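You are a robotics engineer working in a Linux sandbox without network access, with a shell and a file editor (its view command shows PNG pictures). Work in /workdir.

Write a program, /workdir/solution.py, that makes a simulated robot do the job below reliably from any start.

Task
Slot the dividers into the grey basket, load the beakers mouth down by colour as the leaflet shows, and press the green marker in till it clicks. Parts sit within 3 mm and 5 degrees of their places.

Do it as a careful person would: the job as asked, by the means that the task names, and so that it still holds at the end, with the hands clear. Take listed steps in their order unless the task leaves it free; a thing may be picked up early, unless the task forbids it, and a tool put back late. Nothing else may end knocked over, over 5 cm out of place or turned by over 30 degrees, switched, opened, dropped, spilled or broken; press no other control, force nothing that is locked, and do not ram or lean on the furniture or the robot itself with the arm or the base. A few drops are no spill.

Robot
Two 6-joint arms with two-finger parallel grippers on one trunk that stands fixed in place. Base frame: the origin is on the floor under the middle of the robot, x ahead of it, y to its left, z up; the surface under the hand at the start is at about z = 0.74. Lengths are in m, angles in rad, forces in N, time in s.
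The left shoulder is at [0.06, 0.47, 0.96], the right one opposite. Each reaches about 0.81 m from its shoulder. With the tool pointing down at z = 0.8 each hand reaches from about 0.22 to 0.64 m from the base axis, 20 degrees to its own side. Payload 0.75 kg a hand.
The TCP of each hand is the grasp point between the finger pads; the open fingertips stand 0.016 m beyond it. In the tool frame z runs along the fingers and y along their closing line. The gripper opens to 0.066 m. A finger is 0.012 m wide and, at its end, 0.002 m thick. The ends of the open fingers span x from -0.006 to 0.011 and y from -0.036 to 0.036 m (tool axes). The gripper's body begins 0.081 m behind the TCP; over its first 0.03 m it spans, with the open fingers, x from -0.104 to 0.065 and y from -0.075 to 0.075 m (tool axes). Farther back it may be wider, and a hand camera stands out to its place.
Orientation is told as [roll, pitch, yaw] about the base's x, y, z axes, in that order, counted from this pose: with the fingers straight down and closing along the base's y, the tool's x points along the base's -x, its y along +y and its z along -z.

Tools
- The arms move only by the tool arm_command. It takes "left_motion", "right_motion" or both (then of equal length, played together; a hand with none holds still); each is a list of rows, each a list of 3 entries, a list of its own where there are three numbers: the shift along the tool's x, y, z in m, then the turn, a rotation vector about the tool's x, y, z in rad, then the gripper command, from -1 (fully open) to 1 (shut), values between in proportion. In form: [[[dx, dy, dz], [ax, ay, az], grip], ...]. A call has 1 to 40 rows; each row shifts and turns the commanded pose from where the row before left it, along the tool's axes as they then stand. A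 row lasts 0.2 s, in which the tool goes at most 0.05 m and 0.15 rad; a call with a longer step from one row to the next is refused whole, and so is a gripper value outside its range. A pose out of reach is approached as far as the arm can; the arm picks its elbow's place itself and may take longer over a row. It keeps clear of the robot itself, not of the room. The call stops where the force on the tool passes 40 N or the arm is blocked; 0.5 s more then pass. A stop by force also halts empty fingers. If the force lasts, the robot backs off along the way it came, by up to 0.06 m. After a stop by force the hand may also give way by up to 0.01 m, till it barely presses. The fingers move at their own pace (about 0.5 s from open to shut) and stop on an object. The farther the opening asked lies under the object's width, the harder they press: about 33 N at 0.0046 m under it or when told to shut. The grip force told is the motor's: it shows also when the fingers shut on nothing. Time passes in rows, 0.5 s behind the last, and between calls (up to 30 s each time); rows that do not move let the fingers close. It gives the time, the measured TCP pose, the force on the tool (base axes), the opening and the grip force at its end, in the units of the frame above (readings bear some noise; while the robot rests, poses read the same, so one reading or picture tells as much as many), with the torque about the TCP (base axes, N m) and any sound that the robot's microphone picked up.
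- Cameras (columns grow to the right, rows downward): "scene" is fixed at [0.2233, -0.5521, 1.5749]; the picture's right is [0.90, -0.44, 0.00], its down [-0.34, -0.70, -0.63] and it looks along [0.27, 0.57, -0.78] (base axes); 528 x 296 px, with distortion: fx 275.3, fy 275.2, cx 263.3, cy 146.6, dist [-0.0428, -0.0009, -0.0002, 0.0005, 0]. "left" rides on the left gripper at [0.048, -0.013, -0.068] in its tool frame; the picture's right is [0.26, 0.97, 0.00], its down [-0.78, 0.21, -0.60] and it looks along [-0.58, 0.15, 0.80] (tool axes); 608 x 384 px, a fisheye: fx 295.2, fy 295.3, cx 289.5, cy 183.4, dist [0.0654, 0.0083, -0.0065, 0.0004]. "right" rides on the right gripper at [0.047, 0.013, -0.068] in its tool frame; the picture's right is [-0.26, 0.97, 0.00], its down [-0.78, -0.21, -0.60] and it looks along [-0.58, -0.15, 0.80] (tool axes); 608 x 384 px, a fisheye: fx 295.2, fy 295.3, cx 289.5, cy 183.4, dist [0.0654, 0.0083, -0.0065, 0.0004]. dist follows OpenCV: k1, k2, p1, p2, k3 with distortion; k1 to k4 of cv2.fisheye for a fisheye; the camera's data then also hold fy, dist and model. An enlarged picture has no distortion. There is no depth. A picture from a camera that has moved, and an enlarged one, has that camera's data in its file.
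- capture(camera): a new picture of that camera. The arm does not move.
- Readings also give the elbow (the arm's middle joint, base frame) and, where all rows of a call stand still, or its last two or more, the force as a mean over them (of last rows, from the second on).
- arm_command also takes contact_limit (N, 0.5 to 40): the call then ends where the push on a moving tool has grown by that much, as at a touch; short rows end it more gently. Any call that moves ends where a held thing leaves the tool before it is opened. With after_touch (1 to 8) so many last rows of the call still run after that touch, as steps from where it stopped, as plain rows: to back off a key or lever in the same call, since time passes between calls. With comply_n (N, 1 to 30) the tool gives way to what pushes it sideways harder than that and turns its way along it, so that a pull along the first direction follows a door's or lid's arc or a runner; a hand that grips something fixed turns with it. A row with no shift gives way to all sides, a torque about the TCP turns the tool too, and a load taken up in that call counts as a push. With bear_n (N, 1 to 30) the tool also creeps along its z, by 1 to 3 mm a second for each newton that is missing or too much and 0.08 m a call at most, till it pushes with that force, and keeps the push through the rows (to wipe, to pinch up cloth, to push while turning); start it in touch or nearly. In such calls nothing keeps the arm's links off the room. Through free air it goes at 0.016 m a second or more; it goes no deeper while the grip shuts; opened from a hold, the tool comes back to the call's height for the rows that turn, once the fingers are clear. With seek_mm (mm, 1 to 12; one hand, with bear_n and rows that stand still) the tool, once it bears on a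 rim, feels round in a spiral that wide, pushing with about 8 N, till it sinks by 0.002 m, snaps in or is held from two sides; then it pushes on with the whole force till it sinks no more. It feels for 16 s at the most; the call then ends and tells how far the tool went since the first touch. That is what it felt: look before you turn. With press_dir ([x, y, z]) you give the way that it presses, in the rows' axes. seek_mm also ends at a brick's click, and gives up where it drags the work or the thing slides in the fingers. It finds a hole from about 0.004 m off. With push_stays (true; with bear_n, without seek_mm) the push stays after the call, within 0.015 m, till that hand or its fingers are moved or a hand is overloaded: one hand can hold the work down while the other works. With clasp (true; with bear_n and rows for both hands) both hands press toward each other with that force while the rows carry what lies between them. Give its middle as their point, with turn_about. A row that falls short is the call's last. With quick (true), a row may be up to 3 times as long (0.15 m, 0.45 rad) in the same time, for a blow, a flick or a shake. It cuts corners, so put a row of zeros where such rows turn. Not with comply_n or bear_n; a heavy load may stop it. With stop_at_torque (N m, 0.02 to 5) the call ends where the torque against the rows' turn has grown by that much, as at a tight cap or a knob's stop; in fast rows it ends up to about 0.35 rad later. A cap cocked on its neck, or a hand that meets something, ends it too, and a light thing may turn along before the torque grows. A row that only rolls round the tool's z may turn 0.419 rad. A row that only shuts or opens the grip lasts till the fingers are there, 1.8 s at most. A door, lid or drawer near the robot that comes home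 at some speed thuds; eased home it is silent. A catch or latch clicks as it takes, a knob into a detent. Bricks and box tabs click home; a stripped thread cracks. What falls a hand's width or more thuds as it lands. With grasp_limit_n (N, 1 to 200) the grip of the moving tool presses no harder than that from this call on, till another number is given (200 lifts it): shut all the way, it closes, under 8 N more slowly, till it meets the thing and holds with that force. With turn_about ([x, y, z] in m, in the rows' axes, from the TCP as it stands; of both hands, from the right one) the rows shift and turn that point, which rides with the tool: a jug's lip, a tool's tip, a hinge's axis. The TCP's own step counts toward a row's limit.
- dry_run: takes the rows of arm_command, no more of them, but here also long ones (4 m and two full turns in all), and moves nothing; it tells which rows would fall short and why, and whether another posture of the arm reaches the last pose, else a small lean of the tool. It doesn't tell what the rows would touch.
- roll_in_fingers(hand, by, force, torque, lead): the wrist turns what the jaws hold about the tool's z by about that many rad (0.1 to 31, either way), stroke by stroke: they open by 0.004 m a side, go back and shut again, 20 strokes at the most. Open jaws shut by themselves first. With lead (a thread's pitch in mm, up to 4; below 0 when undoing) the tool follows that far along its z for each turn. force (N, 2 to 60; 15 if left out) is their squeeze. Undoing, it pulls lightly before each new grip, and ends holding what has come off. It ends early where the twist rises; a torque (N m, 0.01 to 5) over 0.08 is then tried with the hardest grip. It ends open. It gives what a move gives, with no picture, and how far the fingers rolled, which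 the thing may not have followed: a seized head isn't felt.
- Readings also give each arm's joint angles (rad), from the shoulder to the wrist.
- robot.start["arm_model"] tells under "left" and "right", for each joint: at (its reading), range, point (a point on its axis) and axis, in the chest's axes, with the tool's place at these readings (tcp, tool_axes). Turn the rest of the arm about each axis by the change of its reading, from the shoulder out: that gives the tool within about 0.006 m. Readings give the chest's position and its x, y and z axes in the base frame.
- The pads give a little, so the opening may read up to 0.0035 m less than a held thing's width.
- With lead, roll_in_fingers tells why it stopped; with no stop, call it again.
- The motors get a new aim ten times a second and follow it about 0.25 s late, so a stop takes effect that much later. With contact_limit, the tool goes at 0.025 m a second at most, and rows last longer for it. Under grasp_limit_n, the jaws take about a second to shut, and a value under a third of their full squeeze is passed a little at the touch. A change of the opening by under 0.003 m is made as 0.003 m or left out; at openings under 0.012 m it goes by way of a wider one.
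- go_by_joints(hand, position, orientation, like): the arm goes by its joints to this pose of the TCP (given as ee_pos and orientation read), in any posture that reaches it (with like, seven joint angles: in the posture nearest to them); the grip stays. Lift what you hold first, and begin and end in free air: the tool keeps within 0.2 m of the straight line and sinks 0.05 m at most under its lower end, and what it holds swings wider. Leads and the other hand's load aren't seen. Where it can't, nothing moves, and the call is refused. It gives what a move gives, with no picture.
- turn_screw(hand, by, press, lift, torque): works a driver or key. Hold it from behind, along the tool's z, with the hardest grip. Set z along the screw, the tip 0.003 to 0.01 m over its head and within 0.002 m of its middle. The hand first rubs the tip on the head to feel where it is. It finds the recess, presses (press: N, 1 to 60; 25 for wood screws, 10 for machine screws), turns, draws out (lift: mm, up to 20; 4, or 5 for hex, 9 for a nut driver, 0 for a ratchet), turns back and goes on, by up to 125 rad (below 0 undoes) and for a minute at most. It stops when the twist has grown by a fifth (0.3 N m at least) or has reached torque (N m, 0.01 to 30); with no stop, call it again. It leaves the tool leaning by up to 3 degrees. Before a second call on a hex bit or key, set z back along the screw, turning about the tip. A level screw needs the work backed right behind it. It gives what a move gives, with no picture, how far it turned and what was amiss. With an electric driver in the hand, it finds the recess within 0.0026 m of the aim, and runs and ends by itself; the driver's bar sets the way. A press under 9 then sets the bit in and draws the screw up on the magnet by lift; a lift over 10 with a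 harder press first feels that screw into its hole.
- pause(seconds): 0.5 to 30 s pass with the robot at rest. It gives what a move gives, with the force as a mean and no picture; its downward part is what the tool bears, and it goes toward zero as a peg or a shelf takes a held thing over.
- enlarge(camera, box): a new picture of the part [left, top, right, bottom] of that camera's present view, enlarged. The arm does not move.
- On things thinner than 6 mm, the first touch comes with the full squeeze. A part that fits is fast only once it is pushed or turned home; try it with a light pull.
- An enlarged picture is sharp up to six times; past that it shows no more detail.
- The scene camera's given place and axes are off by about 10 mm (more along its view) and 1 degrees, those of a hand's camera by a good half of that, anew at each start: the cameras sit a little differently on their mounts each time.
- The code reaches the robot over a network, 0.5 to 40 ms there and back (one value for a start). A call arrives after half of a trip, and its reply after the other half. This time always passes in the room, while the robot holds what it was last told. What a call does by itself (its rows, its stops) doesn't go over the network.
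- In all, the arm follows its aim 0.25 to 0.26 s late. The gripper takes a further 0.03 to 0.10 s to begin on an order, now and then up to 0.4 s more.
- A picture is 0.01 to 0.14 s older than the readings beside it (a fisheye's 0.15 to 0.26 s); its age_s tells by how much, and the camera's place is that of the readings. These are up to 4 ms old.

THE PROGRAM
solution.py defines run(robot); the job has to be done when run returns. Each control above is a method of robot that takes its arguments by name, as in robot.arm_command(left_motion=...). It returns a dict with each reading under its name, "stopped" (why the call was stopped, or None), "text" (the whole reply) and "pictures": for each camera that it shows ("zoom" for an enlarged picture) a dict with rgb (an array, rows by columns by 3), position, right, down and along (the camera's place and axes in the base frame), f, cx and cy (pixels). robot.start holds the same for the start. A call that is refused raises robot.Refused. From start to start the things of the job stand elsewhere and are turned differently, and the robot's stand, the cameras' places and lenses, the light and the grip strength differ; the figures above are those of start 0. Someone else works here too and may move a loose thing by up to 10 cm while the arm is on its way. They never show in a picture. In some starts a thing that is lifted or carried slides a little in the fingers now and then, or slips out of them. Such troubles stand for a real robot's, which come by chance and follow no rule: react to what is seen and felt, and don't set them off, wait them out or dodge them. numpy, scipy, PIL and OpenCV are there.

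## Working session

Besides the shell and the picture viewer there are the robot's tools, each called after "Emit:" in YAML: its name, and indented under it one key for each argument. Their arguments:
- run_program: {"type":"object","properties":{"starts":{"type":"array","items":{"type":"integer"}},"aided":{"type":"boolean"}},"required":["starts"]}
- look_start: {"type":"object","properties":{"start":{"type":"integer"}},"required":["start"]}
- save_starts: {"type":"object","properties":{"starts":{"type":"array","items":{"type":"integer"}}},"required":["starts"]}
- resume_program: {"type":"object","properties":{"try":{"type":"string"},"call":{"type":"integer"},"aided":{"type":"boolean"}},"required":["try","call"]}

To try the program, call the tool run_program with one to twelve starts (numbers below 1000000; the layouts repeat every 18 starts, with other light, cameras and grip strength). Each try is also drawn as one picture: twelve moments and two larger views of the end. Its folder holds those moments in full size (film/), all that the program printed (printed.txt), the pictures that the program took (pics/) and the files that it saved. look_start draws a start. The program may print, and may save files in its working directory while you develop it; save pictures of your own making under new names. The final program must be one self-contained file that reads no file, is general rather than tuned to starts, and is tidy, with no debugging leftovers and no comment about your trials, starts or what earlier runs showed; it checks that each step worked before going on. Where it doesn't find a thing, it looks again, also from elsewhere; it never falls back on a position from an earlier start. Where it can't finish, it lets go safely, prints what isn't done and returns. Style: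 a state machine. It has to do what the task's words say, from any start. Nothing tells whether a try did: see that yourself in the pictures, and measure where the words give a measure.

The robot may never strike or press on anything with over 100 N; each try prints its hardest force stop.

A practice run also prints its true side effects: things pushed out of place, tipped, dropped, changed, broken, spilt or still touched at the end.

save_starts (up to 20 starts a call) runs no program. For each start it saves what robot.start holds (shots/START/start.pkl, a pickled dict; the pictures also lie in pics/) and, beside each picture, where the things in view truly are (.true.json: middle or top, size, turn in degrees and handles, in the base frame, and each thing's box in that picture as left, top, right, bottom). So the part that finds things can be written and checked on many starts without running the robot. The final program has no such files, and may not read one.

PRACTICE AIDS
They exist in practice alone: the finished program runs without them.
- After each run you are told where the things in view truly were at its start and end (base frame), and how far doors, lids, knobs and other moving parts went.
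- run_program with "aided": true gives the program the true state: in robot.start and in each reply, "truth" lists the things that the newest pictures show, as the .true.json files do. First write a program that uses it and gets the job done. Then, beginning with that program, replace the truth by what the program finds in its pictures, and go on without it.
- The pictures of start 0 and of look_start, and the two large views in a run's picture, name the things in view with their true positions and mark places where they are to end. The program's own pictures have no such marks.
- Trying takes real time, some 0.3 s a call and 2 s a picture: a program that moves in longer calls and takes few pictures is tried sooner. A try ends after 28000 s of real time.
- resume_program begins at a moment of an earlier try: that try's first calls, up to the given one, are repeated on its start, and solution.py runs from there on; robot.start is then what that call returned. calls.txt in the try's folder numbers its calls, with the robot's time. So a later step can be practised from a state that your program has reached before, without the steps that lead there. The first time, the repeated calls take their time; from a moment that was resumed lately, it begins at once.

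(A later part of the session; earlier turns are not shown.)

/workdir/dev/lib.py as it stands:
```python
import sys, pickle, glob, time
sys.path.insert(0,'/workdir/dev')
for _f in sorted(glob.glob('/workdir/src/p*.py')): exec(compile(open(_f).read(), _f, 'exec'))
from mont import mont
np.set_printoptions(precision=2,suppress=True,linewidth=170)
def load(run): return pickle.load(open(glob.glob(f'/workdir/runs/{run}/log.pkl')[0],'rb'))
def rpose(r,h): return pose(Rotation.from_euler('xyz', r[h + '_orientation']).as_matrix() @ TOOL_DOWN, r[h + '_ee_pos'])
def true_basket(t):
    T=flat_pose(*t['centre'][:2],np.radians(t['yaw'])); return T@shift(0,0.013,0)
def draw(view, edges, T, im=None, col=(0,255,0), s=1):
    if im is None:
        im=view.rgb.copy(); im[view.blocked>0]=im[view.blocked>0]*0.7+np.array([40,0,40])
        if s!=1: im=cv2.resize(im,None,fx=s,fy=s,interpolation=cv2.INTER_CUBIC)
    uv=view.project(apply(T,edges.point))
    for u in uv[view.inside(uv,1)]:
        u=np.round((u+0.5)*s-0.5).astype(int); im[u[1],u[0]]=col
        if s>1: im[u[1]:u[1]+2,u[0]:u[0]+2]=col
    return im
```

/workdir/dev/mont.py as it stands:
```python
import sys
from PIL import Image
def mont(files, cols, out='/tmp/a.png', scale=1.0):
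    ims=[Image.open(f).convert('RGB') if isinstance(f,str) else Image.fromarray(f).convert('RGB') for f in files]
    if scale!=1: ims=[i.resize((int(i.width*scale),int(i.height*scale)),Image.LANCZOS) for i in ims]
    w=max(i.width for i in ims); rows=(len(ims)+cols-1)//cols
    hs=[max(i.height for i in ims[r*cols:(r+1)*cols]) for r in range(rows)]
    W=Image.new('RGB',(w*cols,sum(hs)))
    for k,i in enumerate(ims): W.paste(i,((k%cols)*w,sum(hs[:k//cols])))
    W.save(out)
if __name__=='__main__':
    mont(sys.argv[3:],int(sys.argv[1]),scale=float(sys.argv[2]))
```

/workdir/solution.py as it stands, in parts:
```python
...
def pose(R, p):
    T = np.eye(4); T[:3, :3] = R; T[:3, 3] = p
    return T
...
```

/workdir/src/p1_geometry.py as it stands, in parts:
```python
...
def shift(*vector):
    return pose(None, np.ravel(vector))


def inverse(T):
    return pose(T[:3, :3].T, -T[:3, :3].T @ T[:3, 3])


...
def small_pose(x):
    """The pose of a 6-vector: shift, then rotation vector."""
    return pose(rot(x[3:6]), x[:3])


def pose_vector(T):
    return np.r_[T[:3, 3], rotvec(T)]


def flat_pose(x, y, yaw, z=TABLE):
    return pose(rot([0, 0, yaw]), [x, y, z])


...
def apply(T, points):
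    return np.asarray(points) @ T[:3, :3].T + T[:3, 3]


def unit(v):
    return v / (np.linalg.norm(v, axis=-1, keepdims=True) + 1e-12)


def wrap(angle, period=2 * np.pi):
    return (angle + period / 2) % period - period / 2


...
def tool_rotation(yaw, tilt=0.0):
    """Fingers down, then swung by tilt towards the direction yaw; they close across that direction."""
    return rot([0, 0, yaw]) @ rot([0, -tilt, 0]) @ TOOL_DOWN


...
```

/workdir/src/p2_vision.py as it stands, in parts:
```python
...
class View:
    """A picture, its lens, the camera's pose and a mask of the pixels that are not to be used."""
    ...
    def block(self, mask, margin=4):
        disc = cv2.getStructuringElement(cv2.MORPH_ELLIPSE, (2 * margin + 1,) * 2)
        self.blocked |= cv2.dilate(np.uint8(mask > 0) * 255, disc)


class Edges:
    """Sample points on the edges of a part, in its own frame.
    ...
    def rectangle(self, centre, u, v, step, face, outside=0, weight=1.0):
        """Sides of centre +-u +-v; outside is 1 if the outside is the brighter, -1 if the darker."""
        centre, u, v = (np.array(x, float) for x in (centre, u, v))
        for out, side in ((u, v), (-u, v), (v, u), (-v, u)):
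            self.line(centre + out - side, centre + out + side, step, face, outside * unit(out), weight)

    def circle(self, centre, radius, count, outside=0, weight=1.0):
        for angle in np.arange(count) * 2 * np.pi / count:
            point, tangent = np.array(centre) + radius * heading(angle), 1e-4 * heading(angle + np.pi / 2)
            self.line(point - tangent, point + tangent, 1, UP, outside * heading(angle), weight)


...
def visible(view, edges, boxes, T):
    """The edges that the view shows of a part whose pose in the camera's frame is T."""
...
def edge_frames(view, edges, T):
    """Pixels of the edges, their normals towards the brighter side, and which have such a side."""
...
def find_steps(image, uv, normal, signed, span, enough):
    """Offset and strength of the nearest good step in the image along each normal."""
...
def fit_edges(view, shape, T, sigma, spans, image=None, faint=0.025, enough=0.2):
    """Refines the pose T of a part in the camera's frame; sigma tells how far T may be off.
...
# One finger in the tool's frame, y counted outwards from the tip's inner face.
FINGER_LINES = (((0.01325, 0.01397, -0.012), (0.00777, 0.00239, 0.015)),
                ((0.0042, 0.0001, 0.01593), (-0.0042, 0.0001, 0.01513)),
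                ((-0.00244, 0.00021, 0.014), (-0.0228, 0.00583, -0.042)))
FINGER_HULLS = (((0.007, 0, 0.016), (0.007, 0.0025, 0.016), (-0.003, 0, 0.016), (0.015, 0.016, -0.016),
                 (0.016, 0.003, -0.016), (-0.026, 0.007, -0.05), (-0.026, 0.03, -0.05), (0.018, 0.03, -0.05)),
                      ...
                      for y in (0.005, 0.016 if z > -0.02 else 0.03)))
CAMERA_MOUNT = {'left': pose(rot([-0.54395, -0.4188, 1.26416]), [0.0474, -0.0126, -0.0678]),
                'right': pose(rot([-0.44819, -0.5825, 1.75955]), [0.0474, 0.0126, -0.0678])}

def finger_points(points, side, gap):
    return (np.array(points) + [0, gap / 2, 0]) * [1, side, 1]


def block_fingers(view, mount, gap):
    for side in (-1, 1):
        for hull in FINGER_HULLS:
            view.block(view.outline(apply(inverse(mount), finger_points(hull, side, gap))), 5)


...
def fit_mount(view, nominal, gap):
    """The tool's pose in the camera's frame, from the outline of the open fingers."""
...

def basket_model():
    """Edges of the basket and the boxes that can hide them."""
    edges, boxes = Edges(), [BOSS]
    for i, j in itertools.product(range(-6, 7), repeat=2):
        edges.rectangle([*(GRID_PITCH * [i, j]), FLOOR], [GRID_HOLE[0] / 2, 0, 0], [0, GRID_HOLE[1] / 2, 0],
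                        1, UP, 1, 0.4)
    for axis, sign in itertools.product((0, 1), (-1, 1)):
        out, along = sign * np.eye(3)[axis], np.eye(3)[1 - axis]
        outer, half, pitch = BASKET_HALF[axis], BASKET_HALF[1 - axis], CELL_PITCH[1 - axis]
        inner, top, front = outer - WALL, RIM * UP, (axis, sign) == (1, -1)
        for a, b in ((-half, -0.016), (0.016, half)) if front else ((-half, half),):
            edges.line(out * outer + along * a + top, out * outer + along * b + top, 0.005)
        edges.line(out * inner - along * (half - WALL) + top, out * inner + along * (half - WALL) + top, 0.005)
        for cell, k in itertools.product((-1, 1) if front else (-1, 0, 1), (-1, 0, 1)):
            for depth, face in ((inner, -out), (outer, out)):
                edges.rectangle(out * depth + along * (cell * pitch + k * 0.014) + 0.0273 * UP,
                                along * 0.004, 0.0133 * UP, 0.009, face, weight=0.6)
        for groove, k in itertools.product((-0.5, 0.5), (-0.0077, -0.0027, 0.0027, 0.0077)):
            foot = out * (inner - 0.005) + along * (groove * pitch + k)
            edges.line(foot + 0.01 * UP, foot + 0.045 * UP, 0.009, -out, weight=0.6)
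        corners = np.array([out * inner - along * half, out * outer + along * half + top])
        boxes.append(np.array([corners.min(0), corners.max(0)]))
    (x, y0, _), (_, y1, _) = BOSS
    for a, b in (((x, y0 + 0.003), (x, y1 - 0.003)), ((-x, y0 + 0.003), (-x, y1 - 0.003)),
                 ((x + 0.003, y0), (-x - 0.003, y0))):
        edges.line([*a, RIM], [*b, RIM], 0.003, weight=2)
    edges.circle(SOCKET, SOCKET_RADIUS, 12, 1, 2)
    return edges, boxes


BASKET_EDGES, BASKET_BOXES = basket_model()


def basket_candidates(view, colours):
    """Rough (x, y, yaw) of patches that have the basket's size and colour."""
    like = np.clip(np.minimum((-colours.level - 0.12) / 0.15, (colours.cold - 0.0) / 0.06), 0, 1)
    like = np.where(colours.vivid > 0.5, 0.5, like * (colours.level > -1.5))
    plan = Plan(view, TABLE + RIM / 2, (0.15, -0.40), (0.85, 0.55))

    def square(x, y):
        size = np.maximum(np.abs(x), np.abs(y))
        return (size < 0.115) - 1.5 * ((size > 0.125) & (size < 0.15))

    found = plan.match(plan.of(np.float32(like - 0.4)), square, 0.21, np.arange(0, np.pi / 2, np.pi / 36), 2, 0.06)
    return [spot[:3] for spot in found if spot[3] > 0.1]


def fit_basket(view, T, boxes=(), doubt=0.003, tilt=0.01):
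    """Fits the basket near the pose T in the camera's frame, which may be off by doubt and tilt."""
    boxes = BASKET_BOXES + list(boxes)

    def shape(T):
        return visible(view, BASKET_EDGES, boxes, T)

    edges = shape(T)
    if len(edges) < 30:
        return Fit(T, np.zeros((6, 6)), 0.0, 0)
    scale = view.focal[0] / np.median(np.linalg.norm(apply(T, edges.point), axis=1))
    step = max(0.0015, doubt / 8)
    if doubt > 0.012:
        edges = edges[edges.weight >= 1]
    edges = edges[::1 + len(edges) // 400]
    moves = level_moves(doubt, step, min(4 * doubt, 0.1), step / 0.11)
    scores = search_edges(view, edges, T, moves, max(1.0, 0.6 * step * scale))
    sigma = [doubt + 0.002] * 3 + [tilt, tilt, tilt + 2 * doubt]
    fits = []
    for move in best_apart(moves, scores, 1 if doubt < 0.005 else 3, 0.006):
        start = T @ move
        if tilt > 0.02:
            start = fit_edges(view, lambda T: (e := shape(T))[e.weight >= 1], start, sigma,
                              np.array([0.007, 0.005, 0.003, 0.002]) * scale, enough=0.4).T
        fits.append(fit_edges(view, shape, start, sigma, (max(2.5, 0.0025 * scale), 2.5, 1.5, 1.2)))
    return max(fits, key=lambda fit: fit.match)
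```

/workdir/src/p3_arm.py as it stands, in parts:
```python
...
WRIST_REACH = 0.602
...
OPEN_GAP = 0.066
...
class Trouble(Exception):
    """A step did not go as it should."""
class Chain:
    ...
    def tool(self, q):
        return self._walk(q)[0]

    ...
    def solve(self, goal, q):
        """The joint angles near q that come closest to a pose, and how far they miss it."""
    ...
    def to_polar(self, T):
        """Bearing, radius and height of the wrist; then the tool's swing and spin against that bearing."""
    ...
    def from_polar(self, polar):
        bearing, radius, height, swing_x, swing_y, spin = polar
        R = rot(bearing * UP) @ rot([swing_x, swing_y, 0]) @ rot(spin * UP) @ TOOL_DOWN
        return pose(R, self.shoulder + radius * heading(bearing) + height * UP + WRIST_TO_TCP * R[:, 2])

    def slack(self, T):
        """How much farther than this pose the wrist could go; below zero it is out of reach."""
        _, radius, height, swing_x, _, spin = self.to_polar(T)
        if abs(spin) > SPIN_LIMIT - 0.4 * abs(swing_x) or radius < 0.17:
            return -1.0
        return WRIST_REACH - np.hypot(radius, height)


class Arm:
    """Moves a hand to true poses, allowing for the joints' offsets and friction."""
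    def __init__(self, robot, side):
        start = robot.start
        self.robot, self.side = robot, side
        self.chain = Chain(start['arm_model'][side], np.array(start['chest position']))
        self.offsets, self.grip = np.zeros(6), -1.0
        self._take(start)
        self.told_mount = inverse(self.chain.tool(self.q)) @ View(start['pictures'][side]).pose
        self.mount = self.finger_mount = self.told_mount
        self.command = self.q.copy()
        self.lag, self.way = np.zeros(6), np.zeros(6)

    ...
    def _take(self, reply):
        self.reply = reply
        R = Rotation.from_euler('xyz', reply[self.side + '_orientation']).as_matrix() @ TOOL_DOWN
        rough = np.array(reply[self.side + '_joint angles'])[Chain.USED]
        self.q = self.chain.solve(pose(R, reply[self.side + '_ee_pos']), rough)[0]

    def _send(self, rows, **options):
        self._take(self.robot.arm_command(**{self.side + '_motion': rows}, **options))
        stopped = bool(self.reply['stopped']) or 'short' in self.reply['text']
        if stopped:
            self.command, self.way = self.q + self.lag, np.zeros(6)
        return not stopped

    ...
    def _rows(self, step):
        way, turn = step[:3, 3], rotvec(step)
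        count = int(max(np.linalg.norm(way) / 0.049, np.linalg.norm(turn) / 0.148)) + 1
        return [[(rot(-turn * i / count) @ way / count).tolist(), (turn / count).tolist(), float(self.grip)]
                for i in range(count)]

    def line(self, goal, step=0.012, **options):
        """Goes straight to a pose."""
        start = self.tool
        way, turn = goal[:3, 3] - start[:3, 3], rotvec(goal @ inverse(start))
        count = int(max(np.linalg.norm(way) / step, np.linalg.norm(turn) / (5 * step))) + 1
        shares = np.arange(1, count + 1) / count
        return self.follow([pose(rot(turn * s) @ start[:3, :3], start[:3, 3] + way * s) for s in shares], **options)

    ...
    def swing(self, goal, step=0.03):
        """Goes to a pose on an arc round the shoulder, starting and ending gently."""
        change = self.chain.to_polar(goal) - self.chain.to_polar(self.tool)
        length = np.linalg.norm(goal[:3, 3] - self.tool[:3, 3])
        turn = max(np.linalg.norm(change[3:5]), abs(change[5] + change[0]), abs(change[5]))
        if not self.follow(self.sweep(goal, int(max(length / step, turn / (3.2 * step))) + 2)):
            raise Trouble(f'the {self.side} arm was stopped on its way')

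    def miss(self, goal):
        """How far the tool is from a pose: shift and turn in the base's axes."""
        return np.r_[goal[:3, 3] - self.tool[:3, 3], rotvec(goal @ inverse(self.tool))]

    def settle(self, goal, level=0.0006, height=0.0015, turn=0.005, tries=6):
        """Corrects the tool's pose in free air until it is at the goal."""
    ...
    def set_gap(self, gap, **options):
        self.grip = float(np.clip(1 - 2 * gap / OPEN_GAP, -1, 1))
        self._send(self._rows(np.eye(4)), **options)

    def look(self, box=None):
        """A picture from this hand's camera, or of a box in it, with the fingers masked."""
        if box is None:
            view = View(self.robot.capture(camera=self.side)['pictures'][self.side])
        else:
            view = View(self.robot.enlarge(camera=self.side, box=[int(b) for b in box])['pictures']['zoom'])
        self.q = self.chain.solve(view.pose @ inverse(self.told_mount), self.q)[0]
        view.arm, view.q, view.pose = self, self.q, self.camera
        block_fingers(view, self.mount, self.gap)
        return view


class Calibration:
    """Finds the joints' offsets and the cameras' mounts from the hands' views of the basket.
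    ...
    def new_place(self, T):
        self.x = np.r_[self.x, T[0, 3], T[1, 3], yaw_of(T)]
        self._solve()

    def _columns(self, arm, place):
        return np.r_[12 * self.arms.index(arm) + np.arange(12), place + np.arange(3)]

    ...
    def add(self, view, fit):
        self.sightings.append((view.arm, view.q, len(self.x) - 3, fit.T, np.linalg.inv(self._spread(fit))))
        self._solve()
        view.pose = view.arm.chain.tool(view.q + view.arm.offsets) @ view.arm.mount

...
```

```bash
cd /workdir && python3 - <<'E'
import re, numpy as np
from scipy.spatial.transform import Rotation as R
s=open('src/p2_vision.py').read()
L=np.array((((0.01325, 0.01397, -0.012), (0.00777, 0.00239, 0.015)),((0.0042, 0.0001, 0.01593), (-0.0042, 0.0001, 0.01513)),((-0.00244, 0.00021, 0.014), (-0.0228, 0.00583, -0.042))))
L=L@R.from_rotvec([0,np.radians(-0.19),0]).as_matrix().T+[0.0007,0,-0.0005]
t=[tuple(tuple(round(float(v),5) for v in p) for p in l) for l in L]
a=s.index('FINGER_LINES = '); b=s.index('FINGER_HULLS = ')
s=s[:a]+'FINGER_LINES = (%s,\n                %s,\n                %s)\n'%tuple(t)+s[b:]
a=s.index('CAMERA_MOUNT = '); b=s.index('\n\ndef finger_points'); cm=s[a:b]
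s=s[:a]+s[b:]
open('dev/lib.py','a').write(cm)
a=s.index('def basket_model'); b=s.index('def basket_candidates')
s=s[:a]+'''def basket_model():
    """Edges of the basket's body, which looks the same from both ends, and the boxes that can hide them."""
    edges, boxes = Edges(), [BOSS, BOSS[::-1] * [-1, -1, 0] + [[0, 0, 0], [0, 0, RIM]]]
    for i, j in itertools.product(range(-6, 7), repeat=2):
        edges.rectangle([*(GRID_PITCH * [i, j]), FLOOR], [GRID_HOLE[0] / 2, 0, 0], [0, GRID_HOLE[1] / 2, 0],
                        1, UP, 1, 0.4)
    for axis, sign in itertools.product((0, 1), (-1, 1)):
        out, along = sign * np.eye(3)[axis], np.eye(3)[1 - axis]
        outer, half, pitch = BASKET_HALF[axis], BASKET_HALF[1 - axis], CELL_PITCH[1 - axis]
        inner, top = outer - WALL, RIM * UP
        for a, b in ((-half, -0.016), (0.016, half)) if axis else ((-half, half),):
            edges.line(out * outer + along * a + top, out * outer + along * b + top, 0.005)
        edges.line(out * inner - along * (half - WALL) + top, out * inner + along * (half - WALL) + top, 0.005)
        for cell, k in itertools.product((-1, 1) if axis else (-1, 0, 1), (-1, 0, 1)):
            for depth, face in ((inner, -out), (outer, out)):
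                edges.rectangle(out * depth + along * (cell * pitch + k * 0.014) + 0.0273 * UP,
                                along * 0.004, 0.0133 * UP, 0.009, face, weight=0.6)
        for groove, k in itertools.product((-0.5, 0.5), (-0.0077, -0.0027, 0.0027, 0.0077)):
            foot = out * (inner - 0.005) + along * (groove * pitch + k)
            edges.line(foot + 0.01 * UP, foot + 0.045 * UP, 0.009, -out, weight=0.6)
        corners = np.array([out * inner - along * half, out * outer + along * half + top])
        boxes.append(np.array([corners.min(0), corners.max(0)]))
    return edges, boxes


def boss_model():
    edges = Edges()
    (x, y0, _), (_, y1, _) = BOSS
    for a, b in (((x, y0 + 0.003), (x, y1 - 0.003)), ((-x, y0 + 0.003), (-x, y1 - 0.003)),
                 ((x + 0.003, y0), (-x - 0.003, y0))):
        edges.line([*a, RIM], [*b, RIM], 0.003)
    edges.circle(SOCKET, SOCKET_RADIUS, 16, 1)
    return edges


BASKET_EDGES, BASKET_BOXES = basket_model()
BOSS_EDGES = boss_model()
HALF_TURN = pose(rot(np.pi * UP))


def edge_share(view, edges, T, boxes=(), image=None, faint=0.04, near=1.0):
    """How many of the edges the view could show at the pose T, and the share of them that it does show."""
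    edges = visible(view, edges, boxes, T)
    if not len(edges):
        return 0, 0.0
    uv, normal, signed = edge_frames(view, edges, T)
    near *= max(1, view.focal[0] / 400)
    offset, strength = find_steps(view.grey if image is None else image, uv, normal, signed, 2 * near, 0.2)
    return len(edges), np.mean((np.abs(offset) < near) & (strength > faint))


def boss_evidence(view, T):
    """Above zero if the boss is at the end where the pose T has it, below zero if at the other."""
    seen = [edge_share(view, BOSS_EDGES, T @ turn) for turn in (np.eye(4), HALF_TURN)]
    here, there = ((share - 0.45) * count / len(BOSS_EDGES) for count, share in seen)
    return here - there


'''+s[b:]
s=s.replace('''    return max(fits, key=lambda fit: fit.match)
''','''    best = max(fits, key=lambda fit: fit.match)
    if doubt > 0.007 and best.match > 0.4:
        neighbours = [best.T @ shift(*(GRID_PITCH * step), 0) for step in ((1, 0), (-1, 0), (0, 1), (0, -1))]
        best = max([best] + [fit_edges(view, shape, T, sigma, (2.5, 1.5, 1.2)) for T in neighbours],
                   key=lambda fit: fit.match)
    return best
''')
open('src/p2_vision.py','w').write(s+'\n')

s=open('src/p3_arm.py').read()
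s=s.replace('''        self.told_mount = inverse(self.chain.tool(self.q)) @ View(start['pictures'][side]).pose
        self.mount = self.finger_mount = self.told_mount
''','''        self.mount = self.finger_mount = inverse(self.tool) @ View(start['pictures'][side]).pose
''')
s=s.replace('''        if box is None:
            view = View(self.robot.capture''','''        self._take(self.robot.pause(seconds=0.5))
        if box is None:
            view = View(self.robot.capture''')
s=s.replace('''        self.q = self.chain.solve(view.pose @ inverse(self.told_mount), self.q)[0]
''','')
open('src/p3_arm.py','w').write(s)
E
cat > dev/wrap.py <<'E'


# ---- development only: log of everything ----
import pickle, traceback, time as _time, sys as _sys
LOG = []
def note(*a):
    LOG.append(('note',) + a)
_look = Arm.look
def _logged_look(self, box=None):
    v = _look(self, box)
    LOG.append(('view', self.side, _sys._getframe(1).f_code.co_name + '/' + _sys._getframe(2).f_code.co_name, SPY.picture, dict(pose=v.pose.copy(), mount=self.mount.copy(), gap=self.gap, q=self.q.copy(), tool=self.tool, clock=self.reply['clock']), SPY.truth))
    return v
Arm.look = _logged_look
class Spy:
    def __init__(s, robot):
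        s.robot, s.start, s.Refused = robot, robot.start, robot.Refused
        s.truth = robot.start.get('truth'); s.picture = None; s.clock = 0; s.known = {}
    def __getattr__(s, name):
        f = getattr(s.robot, name)
        def call(**kw):
            r = f(**kw)
            if r.get('pictures'):
                s.picture = dict(list(r['pictures'].values())[0]); s.truth = r.get('truth')
                s.picture['rgb'] = cv2.imencode('.png', s.picture['rgb'])[1]
            else:
                s.clock = r.get('clock', s.clock)
                LOG.append(('call', name, {k: (v if 'motion' not in k else len(v)) for k, v in kw.items()}, {k: v for k, v in r.items() if k not in ('pictures', 'truth')}))
                extra = [l for l in r['text'].split('\n') if l.split(':')[0].split('_')[0].split(' ')[0] not in ('clock', 'left', 'right', 'chest') or 'short' in l]
                if extra or r.get('stopped'): say('  [%s %s]' % (list(kw)[0][:5], ' | '.join(extra)[:200]))
            return r
        return call
_lines = []
def say(*a):
    np.set_printoptions(precision=2, suppress=True, linewidth=200)
    _lines.append('%6.1f ' % SPY.clock + ' '.join(str(x) for x in a)); note('say', _lines[-1])
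_run = run
def run(robot):
    global SPY
    SPY = Spy(robot); t0 = _time.time()
    try:
        _run(SPY)
    except Exception:
        say(traceback.format_exc()); print(traceback.format_exc()[-600:])
    finally:
        say('wall %.0f' % (_time.time() - t0))
        LOG.append(('start', {k: v for k, v in robot.start.items() if k != 'pictures'}))
        pickle.dump(LOG, open('log.pkl', 'wb')); open('say.txt', 'w').write('\n'.join(_lines) + '\n')
E
cat > src/p5_scene.py <<'E'
# ----------------------------------------------------------------------------------------------
# Looking at the table
# ----------------------------------------------------------------------------------------------

GOOD_MATCH = 0.66
SAFE_HEIGHT = 0.96
SURVEY_HEIGHT = 1.04
WORK_MIDDLE = np.array([0.46, 0.08, TABLE])


class Cell:
    """The two arms, their calibration and what is known of the basket."""

    def __init__(self, robot):
        self.left, self.right = Arm(robot, 'left'), Arm(robot, 'right')
        self.calibration = Calibration((self.left, self.right))
        self.boxes = []

    basket = property(lambda self: self.calibration.basket)

    def other(self, arm):
        return self.right if arm is self.left else self.left

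    @staticmethod
    def bearing(arm, point):
        x, y = point[:2] - arm.chain.shoulder[:2]
        return np.arctan2(y, x)

    def viewpoint(self, arm, target, height, spin=0.0, tilt=0.1):
        """A pose in reach, with the TCP at that height, whose camera has the target beside the fingers."""
        bearing = self.bearing(arm, target)
        for _ in range(40):
            R = rot(bearing * UP) @ rot([0, -tilt, 0]) @ rot(spin * UP) @ TOOL_DOWN
            sight = R @ unit(arm.mount[:3, 2] - 0.28 * arm.mount[:3, 1])
            eye = height + (R @ arm.mount[:3, 3])[2]
            T = pose(R, target + sight * (eye - target[2]) / sight[2] - R @ arm.mount[:3, 3])
            if arm.chain.slack(T) > 0.01 or tilt > 0.8:
                break
            tilt += 0.03
        polar = arm.chain.to_polar(T)
        polar[1] = np.clip(polar[1], 0.2, np.sqrt((WRIST_REACH - 0.01) ** 2 - polar[2] ** 2))
        return arm.chain.from_polar(polar)

    def rise(self, arm, height=SAFE_HEIGHT):
        """Lifts the tool straight up, drawing it in as far as the reach demands."""
        polar = arm.chain.to_polar(arm.tool)
        lift = height - arm.tool[2, 3]
        if lift > 0.005:
            polar[2] += lift
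            polar[1] = min(polar[1], np.sqrt(WRIST_REACH ** 2 - polar[2] ** 2))
            arm.swing(arm.chain.from_polar(polar))

    def park(self, arm):
        self.rise(arm)
        goal = pose(tool_rotation(0), arm.chain.shoulder + [0.3, 0, 0.04])
        if np.linalg.norm(arm.miss(goal)[:3]) > 0.03:
            arm.swing(goal, 0.04)

    def find_mount(self, arm):
        """Fits the camera's mount to the open fingers, against several backgrounds if need be."""
        told, fits = arm.finger_mount, []
        for spin, height in ((0, 1.04), (0.9, 1.0), (-0.9, 1.0), (1.8, 1.06), (-1.8, 1.06)):
            arm.swing(pose(tool_rotation(spin, 0.3), arm.chain.shoulder + [0.36, 0, height - 0.96]), 0.04)
            view = arm.look()
            view.blocked[:] = 0
            fits.append(fit_mount(view, told, arm.gap))
            if sum(fit.match > 0.88 for fit in fits) >= 2:
                break
        best = sorted(fits, key=lambda fit: -fit.match)[:2]
        say('mount', arm.side, np.array([f.match for f in fits]), pose_vector(inverse(best[0].T) @ best[1].T) * 1e3)
        if best[0].match < 0.6:
            raise Trouble(f'the {arm.side} camera does not show its fingers')
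        between = pose_vector(inverse(best[0].T) @ best[1].T) * (0.5 if best[1].match > 0.8 else 0)
        arm.mount = arm.finger_mount = inverse(best[0].T @ small_pose(between))

    def search_basket(self, view):
        """The best fit of the basket anywhere in a view."""
        fits = [fit_basket(view, inverse(view.pose) @ flat_pose(x, y, yaw + quarter), self.boxes, 0.024, 0.05)
                for x, y, yaw in basket_candidates(view, Colours(view)) for quarter in (0, np.pi / 2)]
        return max(fits, key=lambda fit: fit.match, default=None)

    def sight_basket(self, view):
        """Fits the basket where it is thought to be, and learns from that."""
        view.block(Colours(view).vivid > 0.5, 2)
        doubt, tilt = self.calibration.doubt(view)
        fit = fit_basket(view, inverse(view.pose) @ self.basket, self.boxes, np.clip(doubt, 0.003, 0.03), max(tilt, 0.01))
        surprise = self.calibration.surprise(view, fit)
        say('basket', view.arm.side, 'doubt %.1f %.1f match %.2f n %d surprise %.1f' % (doubt * 1e3, np.degrees(tilt), fit.match, fit.count, surprise))
        if fit.match < GOOD_MATCH or fit.count < 100 or surprise > 8:
            return None
        self.calibration.add(view, fit)
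        return fit

    def find_basket(self, arm):
        for offset, spin in (((0, 0), 0), ((0, 0.1), 0.5), ((0, -0.12), -0.5), ((0.08, 0), 0), ((-0.1, 0), 0)):
            arm.swing(self.viewpoint(arm, WORK_MIDDLE + [*offset, 0], SURVEY_HEIGHT, spin), 0.04)
            view = arm.look()
            view.block(Colours(view).vivid > 0.5, 2)
            fit = self.search_basket(view)
            say('search', fit and fit.match)
            if fit and fit.match > GOOD_MATCH:
                self.calibration.new_place(view.pose @ fit.T)
                self.calibration.add(view, fit)
                return
        raise Trouble('the basket is not to be seen')

    def calibrate(self, arm):
        """Views the basket from many postures; gives the evidence that its boss is where it is thought to be."""
        evidence, good = 0.0, 0
        for height, spin, tilt in ((1.02, 0, 0), (0.95, 0.7, 0.3), (0.93, 1.5, 0.1), (0.91, 0, 0.5), (0.93, -1.5, 0.45),
                                   (0.92, -0.7, 0), (0.96, 0.3, 0.2), (0.96, -1.1, 0.3), (0.98, 1.1, 0.5)):
            arm.swing(self.viewpoint(arm, self.basket[:3, 3], height, spin, tilt), 0.04)
            view = arm.look()
            fit = self.sight_basket(view)
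            if fit:
                good += 1
                evidence += boss_evidence(view, fit.T)
                say('  boss %.2f' % boss_evidence(view, fit.T))
            if good == 6:
                return evidence
        raise Trouble(f'the {arm.side} arm could not be calibrated on the basket')

    def survey(self):
        self.park(self.right)
        self.park(self.left)
        for arm in (self.left, self.right):
            arm.set_gap(OPEN_GAP)
            self.find_mount(arm)
        self.find_basket(self.left)
        evidence = 0.0
        for arm in (self.left, self.right):
            evidence += self.calibrate(arm)
            self.park(arm)
        if evidence < 0:
            self.calibration.new_place(self.basket @ HALF_TURN)
            self.calibration.tie()


E
python3 - <<'E'
s=open('/workdir/src/p5_scene.py').read()
s=s.replace('''            self.calibration.new_place(self.basket @ HALF_TURN)
            self.calibration.tie()
''','''            self.calibration.turn_round()
''')
open('/workdir/src/p5_scene.py','w').write(s)
s=open('/workdir/src/p3_arm.py').read()
s=s.replace('''    def _columns(self''','''    def turn_round(self):
        """Takes the basket's other end for its front."""
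        self.x[26::3] += np.pi
        self.sightings = [(arm, q, place, T @ HALF_TURN, weight * np.outer(*[[-1, -1, 1] * 2] * 2))
                          for arm, q, place, T, weight in self.sightings]

    def _columns(self''')
open('/workdir/src/p3_arm.py','w').write(s)
E
cat > dev/x1.py <<'E'
def truth(name, src=None):
    return [t for t in (src or SPY.start['truth']) if name in t['name']]
def true_basket(t):
    return flat_pose(*t['centre'][:2], np.radians(t['yaw'])) @ shift(0, 0.013, 0)
def run(robot):
    c = Cell(robot); c.survey()
    B = true_basket(truth('basket')[0])
    say('basket err', pose_vector(inverse(B) @ c.basket) * ([1e3] * 3 + [57.3] * 3), 'x', c.calibration.x[:24] * ([57.3] * 6 + [1e3] * 3 + [57.3] * 3) .__mul__(2))
    a = c.left; B = c.basket
    # precision test
    rng = np.random.default_rng(1)
    for k in range(5):
        p = apply(B, [*rng.uniform(-0.08, 0.08, 2), 0.08]); spin = rng.uniform(-1.5, 1.5); b = c.bearing(a, p)
        for tilt in np.arange(0, 1, 0.03):
            G = pose(rot(b * UP) @ rot([0, -tilt, 0]) @ rot(spin * UP) @ TOOL_DOWN, p + [0, 0, 0.02])
            if a.chain.slack(shift(0, 0, 0.06) @ G) > 0: break
        S = [1e3] * 3 + [57.3] * 3
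        a.swing(shift(0, 0, 0.06) @ G); say('tilt %.2f' % tilt, 'swing', a.miss(shift(0, 0, 0.06) @ G) * S)
        a.line(shift(0, 0, 0.03) @ G); say('  down', a.miss(shift(0, 0, 0.03) @ G) * S)
        a.line(shift(0, 0, 0.015) @ G); say('  down', a.miss(shift(0, 0, 0.015) @ G) * S)
        for i in range(3):
            a.line(G); say('  at', a.miss(G) * S)
        a.look(); say('  rest', a.miss(G) * S)
        G = shift(0.002, -0.002, 0) @ G
        for i in range(3):
            a.line(G); say('  side', a.miss(G) * S)
        c.rise(a, 0.92)
    # drag test: the wall nearest to the left shoulder
    walls = [(apply(B, s * np.eye(3)[i] * (BASKET_HALF[i] - WALL / 2) + np.eye(3)[1 - i] * 0.0 + [0, 0, 0.04]), B[:3, 1 - i]) for i in (0, 1) for s in (1, -1) if (i, s) != (1, -1)]
    p, u = min(walls, key=lambda w: np.linalg.norm(w[0] - a.chain.shoulder))
    b = c.bearing(a, p); yaw = b + wrap(np.arctan2(u[1], u[0]) - b, np.pi)
    G = pose(tool_rotation(yaw), p); a.set_gap(0.03)
    a.swing(shift(0, 0, 0.06) @ G); a.line(shift(0, 0, 0.03) @ G); a.line(G); a.settle(G); a.set_gap(0)
    say('gap', a.gap, a.reply['left_ft_force'])
    for k in range(1, 5):
        H = shift(-0.025 * k, 0, 0) @ G; a.line(H, 0.006); say('drag', a.miss(H) * S, a.reply['left_ft_force'], a.gap)
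    a.set_gap(0.03); c.rise(a); c.park(a)
E
cat > build.sh <<'E'
#!/bin/bash
# build.sh            -> final program;  build.sh dev [extra.py] -> with logging (and another run())
cd /workdir
if [ "$1" = dev ]; then cat src/p*.py $2 dev/wrap.py > solution.py
else cat src/p*.py | grep -v -E '^\s*(say|note)\(' > solution.py; fi
python3 -m py_compile solution.py && rm -rf __pycache__ && wc -l solution.py
E
chmod +x build.sh; ./build.sh dev dev/x1.py
```

```text
1082 solution.py
```

Emit:
run_program:
  starts: [3]
  aided: true

```text
start 3: the program ran to its end; ended at 191 s after 137 calls; force stops 0; side effects: none; picture: runs/007_start3/film.png
truly, at the start (base frame, m): grey beaker basket middle [0.482, 0.007, 0.766], turned 54.0 degrees; long black divider middle [0.454, 0.299, 0.768], turned -72.0 degrees; short white divider middle [0.503, 0.315, 0.768], turned 108.0 degrees; long black divider middle [0.553, 0.331, 0.768], turned -72.0 degrees; short white divider middle [0.602, 0.347, 0.768], turned 108.0 degrees; blue beaker middle [0.394, -0.22, 0.784], turned 100.0 degrees; blue beaker middle [0.499, -0.283, 0.784], turned 103.0 degrees; blue beaker middle [0.566, -0.375, 0.784], turned 103.0 degrees; yellow beaker middle [0.367, -0.303, 0.784], turned 89.0 degrees; yellow beaker middle [0.483, -0.415, 0.784], turned 86.0 degrees; yellow beaker middle [0.605, -0.206, 0.784], turned 94.0 degrees; red beaker middle [0.341, -0.426, 0.784], turned 78.0 degrees; red beaker middle [0.481, -0.205, 0.784], turned 90.0 degrees; red beaker middle [0.593, -0.291, 0.784], turned 95.0 degrees; green marker middle [0.295, 0.247, 0.756], turned -102.0 degrees; marker block middle [0.295, 0.247, 0.747], turned -102.0 degrees
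truly, at the end (base frame, m): grey beaker basket middle [0.383, 0.008, 0.766], turned 55.0 degrees; long black divider middle [0.454, 0.299, 0.768], turned -72.0 degrees; short white divider middle [0.503, 0.315, 0.768], turned 108.0 degrees; long black divider middle [0.553, 0.331, 0.768], turned -72.0 degrees; short white divider middle [0.602, 0.347, 0.768], turned 108.0 degrees; blue beaker middle [0.394, -0.22, 0.784], turned 100.0 degrees; blue beaker middle [0.499, -0.283, 0.784], turned 103.0 degrees; blue beaker middle [0.566, -0.375, 0.784], turned 103.0 degrees; yellow beaker middle [0.367, -0.303, 0.784], turned 89.0 degrees; yellow beaker middle [0.483, -0.415, 0.784], turned 86.0 degrees; yellow beaker middle [0.605, -0.206, 0.784], turned 94.0 degrees; red beaker middle [0.341, -0.426, 0.784], turned 78.0 degrees; red beaker middle [0.481, -0.205, 0.784], turned 90.0 degrees; red beaker middle [0.593, -0.291, 0.784], turned 95.0 degrees; green marker middle [0.295, 0.247, 0.756], turned -102.0 degrees; black filter handle middle [0.35, 0.65, 0.765], turned -90.0 degrees
```

```bash
cd /workdir && cut -c1-220 runs/007_start3/say.txt
```

```text
  13.8 mount left [0.97 0.97] [-0.01 -0.    0.02  0.9   1.04  0.49]
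  21.7 mount right [0.97 0.89] [-0.08 -0.04  0.09  0.97 -1.16 -0.18]
  27.9 search 0.8182098765432083
  31.9 basket left doubt 3.7 0.9 match 0.87 n 1118 surprise 3.1
  31.9   boss 0.78
  35.4 basket left doubt 3.5 0.7 match 0.84 n 925 surprise 1.4
  35.4   boss 0.76
  39.2 basket left doubt 1.7 0.6 match 0.92 n 934 surprise 1.2
  39.2   boss 0.63
  44.8 basket left doubt 1.5 0.4 match 0.75 n 791 surprise 1.3
  44.8   boss 0.74
  50.2 basket left doubt 1.3 0.3 match 0.80 n 900 surprise 2.3
  50.2   boss 0.29
  54.1 basket left doubt 0.6 0.1 match 0.93 n 924 surprise 1.6
  54.1   boss 0.28
  65.0 basket right doubt 63.7 4.9 match 0.88 n 1124 surprise 3.7
  65.0   boss 0.51
  68.8 basket right doubt 4.1 0.8 match 0.86 n 1015 surprise 1.2
  68.8   boss 0.76
  72.7 basket right doubt 2.8 0.5 match 0.90 n 941 surprise 1.6
  72.7   boss 0.45
  78.2 basket right doubt 1.4 0.2 match 0.75 n 866 surprise 1.8
  78.2   boss 0.00
  83.7 basket right doubt 1.0 0.2 match 0.89 n 936 surprise 2.1
  83.7   boss 0.37
  87.5 basket right doubt 0.6 0.2 match 0.90 n 943 surprise 1.3
  87.5   boss 0.35
  93.5 basket err [-1.1  -1.32  0.    0.    0.   -0.64] x [ 0.87  0.12 -0.41 -1.21 -0.59  4.41  0.13 -0.02  0.1   0.1  -0.02 -0.23 -0.73 -0.03 -0.24  1.19  1.21 -4.6   0.09 -0.06  0.05 -0.15 -0.19 -0.24]
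  98.5 tilt 0.00 swing [-2.45 -0.44 -4.92 -0.58  1.15  0.07]
  99.8   down [ 0.96  2.21 -1.56  0.33 -0.17  0.07]
 100.9   down [-0.19 -0.3  -0.68 -0.38  0.16 -0.29]
 102.0   at [ 0.12 -0.36 -1.35  0.28  0.09  0.28]
 103.0   at [ 0.01 -0.86  1.07 -0.18 -0.13 -0.24]
 103.9   at [-0.06  1.16  0.65  0.19  0.14 -0.06]
 104.9   rest [-0.15  1.45  0.25  0.19  0.14 -0.06]
 105.9   side [ 0.46  0.15 -1.75 -0.28  0.1   0.14]
 106.8   side [ 0.57  0.94  0.57  0.24 -0.14  0.27]
 107.7   side [-0.35 -0.74  1.35 -0.01  0.11 -0.53]
 112.3 tilt 0.27 swing [ -2.42   1.76 -12.17   1.28   0.41   0.17]
 113.9   down [ 0.44 -1.42 -0.58 -0.18 -0.02 -0.2 ]
 115.0   down [0.56 0.28 1.63 0.07 0.12 0.04]
 116.1   at [ 0.16  0.34 -2.07 -0.14  0.13  0.15]
 117.0   at [-0.25 -0.26  0.24 -0.05 -0.02 -0.09]
 118.0   at [ 0.87  0.74  1.86  0.16 -0.15  0.15]
 119.0   rest [ 0.97  0.74  1.96  0.16 -0.15  0.15]
 119.9   side [-0.31 -0.4  -1.75 -0.21 -0.18 -0.23]
 120.8   side [ 2.07 -1.15  9.79 -0.28 -0.42  0.26]
 121.8   side [-0.2   0.01  0.15 -0.12 -0.12 -0.04]
 125.0 tilt 0.18 swing [-0.42 -1.12 -4.31  0.21  0.3  -0.03]
 126.3   down [-1.55  1.03 -8.33  0.61  0.43 -0.39]
 127.5   down [-0.51  0.03 -0.61  0.04  0.28  0.43]
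 128.7   at [ 1.08  0.29  2.22  0.07 -0.08 -0.28]
 129.6   at [-0.02  0.27 -2.19 -0.2   0.05  0.05]
 130.5   at [-0.12  0.28  0.43  0.05 -0.09  0.11]
 131.6   rest [-0.12  0.18  0.53  0.05 -0.09  0.11]
 132.5   side [-0.37  0.08 -3.2   0.37  0.32  0.1 ]
 133.4   side [-0.59 -0.84  0.72 -0.22 -0.08 -0.48]
 134.4   side [ 0.12  0.06  1.44  0.01 -0.13  0.37]
 137.8 tilt 0.06 swing [-0.92 -2.75 -2.05 -0.47  0.28 -0.08]
 139.1   down [-0.53  2.19 -6.58  1.    0.52 -0.35]
 140.3   down [-0.37  1.05 -5.47  0.41  0.44  0.25]
 141.4   at [ 1.    0.37 -1.28  0.16 -0.39  0.14]
 142.3   at [ 0.15 -2.09  4.4  -0.52 -0.12 -0.28]
 143.2   at [ 0.56 -1.69  5.51 -0.46 -0.21 -0.1 ]
 144.2   rest [ 0.76 -1.39  5.1  -0.42 -0.18  0.02]
 145.2   side [-0.83  1.79 -9.67  0.79  0.58  0.51]
 146.1   side [-0.96  0.28 -1.21  0.43 -0.06 -0.5 ]
 147.0   side [ 0.12 -1.12  3.91 -0.79 -0.16  0.25]
 151.1 tilt 0.00 swing [ 1.13 -1.17  4.2  -0.22 -0.62 -0.25]
 152.4   down [ 0.23 -1.73  1.64  0.06  0.01  0.06]
 153.5   down [ -0.53   0.7  -10.61   0.24   0.59  -0.27]
 154.8   at [-0.26  0.76 -0.44  0.29  0.06  0.2 ]
 155.8   at [-1.17 -0.22 -0.28 -0.16  0.41 -0.32]
 156.7   at [ 2.22 -0.46  2.8  -0.05 -0.4   0.2 ]
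 157.7   rest [ 2.21 -0.57  2.91 -0.05 -0.51  0.2 ]
 158.7   side [-0.74 -0.74 -3.05  0.23  0.12 -0.05]
 159.6   side [-0.71  0.64  0.47 -0.33 -0.11 -0.19]
 160.5   side [ 1.84 -1.46 10.03 -0.69 -0.63  0.35]
 175.0 gap 0.0067 [-1.5, 1.6, -0.4]
 176.7 drag [-3.21 -1.86  0.6  -0.34  0.14 -0.72] [4.9, -3.8, 1.1] 0.0067
 178.4 drag [ 0.01 -1.41  0.71 -0.16  0.16  0.08] [5.7, -4.3, -0.1] 0.0067
 180.2 drag [ 1.13 -0.69  0.86 -0.02 -0.23 -0.  ] [3.0, -3.6, -0.6] 0.0067
 181.7 drag [-0.43 -0.03  0.87 -0.16 -0.16 -0.09] [2.7, -3.6, 0.7] 0.0067
 190.8 wall 58
```

```bash
cd /workdir
cat > dev/x2.py <<'E'
def run(robot):
    c = Cell(robot); c.park(c.right); a = c.left
    out = []
    def cmd(q, n=1):
        T0 = a.chain.tool(a.command); rows = []
        for i in range(1, n + 1):
            T = a.chain.tool(a.command + (q - a.command) * i / n); rows += a._rows(inverse(T0) @ T); T0 = T
        a.command = q.copy(); a._send(rows + a._rows(np.eye(4)))
        out.append((a.command.copy(), a.q.copy(), a.reply['clock']))
    for r, tilt in ((0.57, 0.2), (0.42, 0.0)):
        a.swing(a.chain.from_polar(np.array([-0.7, r, 0.12, 0, -tilt, 0.5])))
        q0 = a.command.copy(); w = np.radians([0.1, 0.25, 0.2, 0.15, 0.15, 0.15])
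        for k in [1,2,3,4,5,6,7,8,9,10,9,8,7,6,5,4,3,2,1,0,-1,-2,10,0,10,0,6,2,6,2,20,0,20,0,0,0,0]:
            cmd(q0 + k * w, 1)
        for k in (20, 0, 20, 0): cmd(q0 + k * w, 8)
    note('ident', out)
E
./build.sh dev dev/x2.py
```

```text
1061 solution.py
```

Emit:
run_program:
  starts: [3]

```text
start 3: the program ran to its end; ended at 96 s after 85 calls; force stops 0; side effects: none; picture: runs/008_start3/film.png
truly, at the start (base frame, m): grey beaker basket middle [0.482, 0.007, 0.766], turned 54.0 degrees; long black divider middle [0.454, 0.299, 0.768], turned -72.0 degrees; short white divider middle [0.503, 0.315, 0.768], turned 108.0 degrees; long black divider middle [0.553, 0.331, 0.768], turned -72.0 degrees; short white divider middle [0.602, 0.347, 0.768], turned 108.0 degrees; blue beaker middle [0.394, -0.22, 0.784], turned 100.0 degrees; blue beaker middle [0.499, -0.283, 0.784], turned 103.0 degrees; blue beaker middle [0.566, -0.375, 0.784], turned 103.0 degrees; yellow beaker middle [0.367, -0.303, 0.784], turned 89.0 degrees; yellow beaker middle [0.483, -0.415, 0.784], turned 86.0 degrees; yellow beaker middle [0.605, -0.206, 0.784], turned 94.0 degrees; red beaker middle [0.341, -0.426, 0.784], turned 78.0 degrees; red beaker middle [0.481, -0.205, 0.784], turned 90.0 degrees; red beaker middle [0.593, -0.291, 0.784], turned 95.0 degrees; green marker middle [0.295, 0.247, 0.756], turned -102.0 degrees; marker block middle [0.295, 0.247, 0.747], turned -102.0 degrees
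truly, at the end (base frame, m): grey beaker basket middle [0.549, -0.019, 0.766], turned 55.0 degrees; long black divider middle [0.454, 0.299, 0.768], turned -72.0 degrees; short white divider middle [0.503, 0.315, 0.768], turned 108.0 degrees; long black divider middle [0.553, 0.331, 0.768], turned -72.0 degrees; short white divider middle [0.602, 0.347, 0.768], turned 108.0 degrees; blue beaker middle [0.394, -0.22, 0.784], turned 100.0 degrees; blue beaker middle [0.499, -0.283, 0.784], turned 103.0 degrees; blue beaker middle [0.566, -0.375, 0.784], turned 103.0 degrees; yellow beaker middle [0.367, -0.303, 0.784], turned 89.0 degrees; yellow beaker middle [0.483, -0.415, 0.784], turned 86.0 degrees; yellow beaker middle [0.605, -0.206, 0.784], turned 94.0 degrees; red beaker middle [0.341, -0.426, 0.784], turned 78.0 degrees; red beaker middle [0.481, -0.205, 0.784], turned 90.0 degrees; red beaker middle [0.593, -0.291, 0.784], turned 95.0 degrees; green marker middle [0.295, 0.247, 0.756], turned -102.0 degrees; marker block middle [0.295, 0.247, 0.747], turned -102.0 degrees
```

```bash
cd /workdir/dev && cat >> lib.py <<'E'
def last(s='*'): return sorted(glob.glob(f'/workdir/runs/*_start{s}'))[-1].split('/')[-1]
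def view_of(e):
    p=dict(e[3]); p['rgb']=cv2.imdecode(p['rgb'],1); v=View(p); v.pose=e[4]['pose']; v.info=e[4]; block_fingers(v,e[4]['mount'],e[4]['gap']); return v
E
python3 - <<'E'
from lib import *
log=load(last(3)); o=[e for e in log if e[0]=='note' and e[1]=='ident'][0][2]
C=np.degrees([x[0] for x in o]); Q=np.degrees([x[1] for x in o]); n=len(C)//2
for k in range(n): print('%5.2f'%(C[k,1]-C[0,1]),C[k]-Q[k], '|', (C[k+n]-Q[k+n])[[0,1,2,4]])
E
```

```text
 0.00 [-0.08  0.53 -0.06 -0.18  0.15 -0.04] | [ 0.   -0.83  0.58 -0.05]
 0.25 [ 0.01  0.44  0.25 -0.02 -0.06  0.05] | [ 0.04 -0.58  0.54 -0.11]
 0.50 [ 0.13  0.6   0.16 -0.23  0.08  0.26] | [ 0.11 -0.3   0.42  0.09]
 0.75 [ 0.17  0.56  0.4  -0.09 -0.04  0.32] | [ 0.04 -0.    0.4   0.06]
 1.00 [0.13 0.5  0.57 0.04 0.03 0.3 ] | [0.1  0.26 0.06 0.3 ]
 1.25 [ 0.2   0.08  0.77 -0.1  -0.49  0.39] | [0.06 0.48 0.11 0.37]
 1.50 [ 0.19  0.3   0.59 -0.08 -0.19  0.45] | [0.03 0.72 0.28 0.12]
 1.75 [ 0.18  0.44  0.63 -0.11 -0.2  -0.01] | [ 0.03  0.88  0.49 -0.46]
 2.00 [ 0.06  0.51  0.47  0.04 -0.02 -0.1 ] | [ 0.12  1.01  0.33 -0.13]
 2.25 [ 0.05  0.57  0.58  0.17  0.04 -0.08] | [ 0.23  0.88  0.5  -0.1 ]
 2.00 [-0.05  0.23  0.45 -0.13 -0.34 -0.16] | [ 0.06  0.61  0.25 -0.25]
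 1.75 [-0.08 -0.11  0.71 -0.31 -0.62  0.11] | [ 0.    0.4   0.   -0.12]
 1.50 [-0.15 -0.25  0.31 -0.31 -0.3  -0.01] | [-0.13  0.1   0.14 -0.43]
 1.25 [-0.08 -0.55  0.02 -0.25  0.08 -0.  ] | [-0.15 -0.15 -0.03 -0.41]
 1.00 [-0.11 -0.68 -0.36 -0.2   0.01 -0.13] | [-0.15 -0.4  -0.23 -0.47]
 0.75 [ 0.03 -1.12  0.06 -0.34 -0.4  -0.03] | [-0.11 -0.59 -0.22 -0.19]
 0.50 [-0.09 -1.3   0.36 -0.07 -0.17 -0.24] | [-0.1  -0.87 -0.19 -0.37]
 0.25 [ 0.05 -1.48  0.1  -0.28 -0.34 -0.03] | [-0.1  -1.04 -0.21 -0.35]
 0.00 [ 0.01 -1.86  0.32 -0.54 -0.51 -0.19] | [-0.07 -1.07 -0.38 -0.22]
-0.25 [ 0.01 -1.98  0.14 -0.64 -0.3   0.3 ] | [-0.03 -1.01 -0.54 -0.1 ]
-0.50 [-0.11 -2.13  0.05 -0.57 -0.32 -0.01] | [ 0.03 -1.14 -0.44 -0.28]
-0.75 [-0.13 -1.81  0.07 -0.47 -0.16 -0.05] | [ 0.03 -1.12 -0.18 -0.3 ]
 2.25 [ 0.15  0.68  0.83 -0.06 -0.34  0.17] | [0.17 1.   0.23 0.08]
-0.25 [-0.1  -1.49 -0.74 -0.13 -0.42 -0.13] | [ 0.07 -1.11 -0.49 -0.26]
 2.25 [ 0.1   0.89  0.69 -0.11 -0.26  0.25] | [ 0.21  0.95  0.57 -0.1 ]
-0.25 [-0.19 -1.66  0.41 -0.36 -0.43 -0.22] | [ 0.01 -1.25 -0.15 -0.41]
 1.25 [ 0.11 -0.13  0.64  0.1  -0.56  0.07] | [0.34 0.3  0.38 0.16]
 0.25 [-0.11 -1.05  0.51 -0.34 -0.69  0.03] | [ 0.01 -0.68 -0.45 -0.15]
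 1.25 [ 0.07 -0.08  0.81  0.11 -0.45 -0.08] | [0.14 0.34 0.08 0.33]
 0.25 [-0.18 -1.08  0.87 -0.34 -1.14  0.01] | [-0.05 -0.71 -0.39 -0.29]
 4.75 [ 0.    0.11  1.96  0.28 -0.71 -0.  ] | [-0.11  0.87  0.62  0.24]
-0.25 [-0.43 -2.44  0.92 -0.03 -0.9  -0.41] | [-0.03 -1.23 -0.18 -0.66]
 4.75 [-0.15  0.22  1.39  0.22 -0.55  0.04] | [ 0.35  1.02  0.77 -0.12]
-0.25 [-0.23 -1.95  0.06 -0.06 -0.53 -0.21] | [ 0.33 -1.04 -0.51 -0.2 ]
-0.25 [-0.23 -1.77 -0.16  0.   -0.26 -0.21] | [ 0.38 -1.03 -0.43 -0.23]
-0.25 [-0.25 -1.91  0.28  0.   -0.56 -0.22] | [ 0.37 -0.94 -0.47 -0.18]
-0.25 [-0.19 -1.78  0.09 -0.08 -0.39 -0.14] | [ 0.36 -0.9  -0.46 -0.14]
 4.75 [0.12 0.53 0.78 0.12 0.13 0.36] | [0.03 1.08 0.22 0.29]
-0.25 [-0.14 -2.4   0.62 -0.08 -0.77 -0.12] | [-0.08 -1.18 -0.09 -0.48]
 4.75 [ 0.17  0.32  1.16  0.05 -0.6   0.4 ] | [0.12 1.07 0.44 0.23]
-0.25 [-0.19 -2.13  0.49 -0.1  -0.75 -0.27] | [-0.21 -1.29  0.   -0.47]
```

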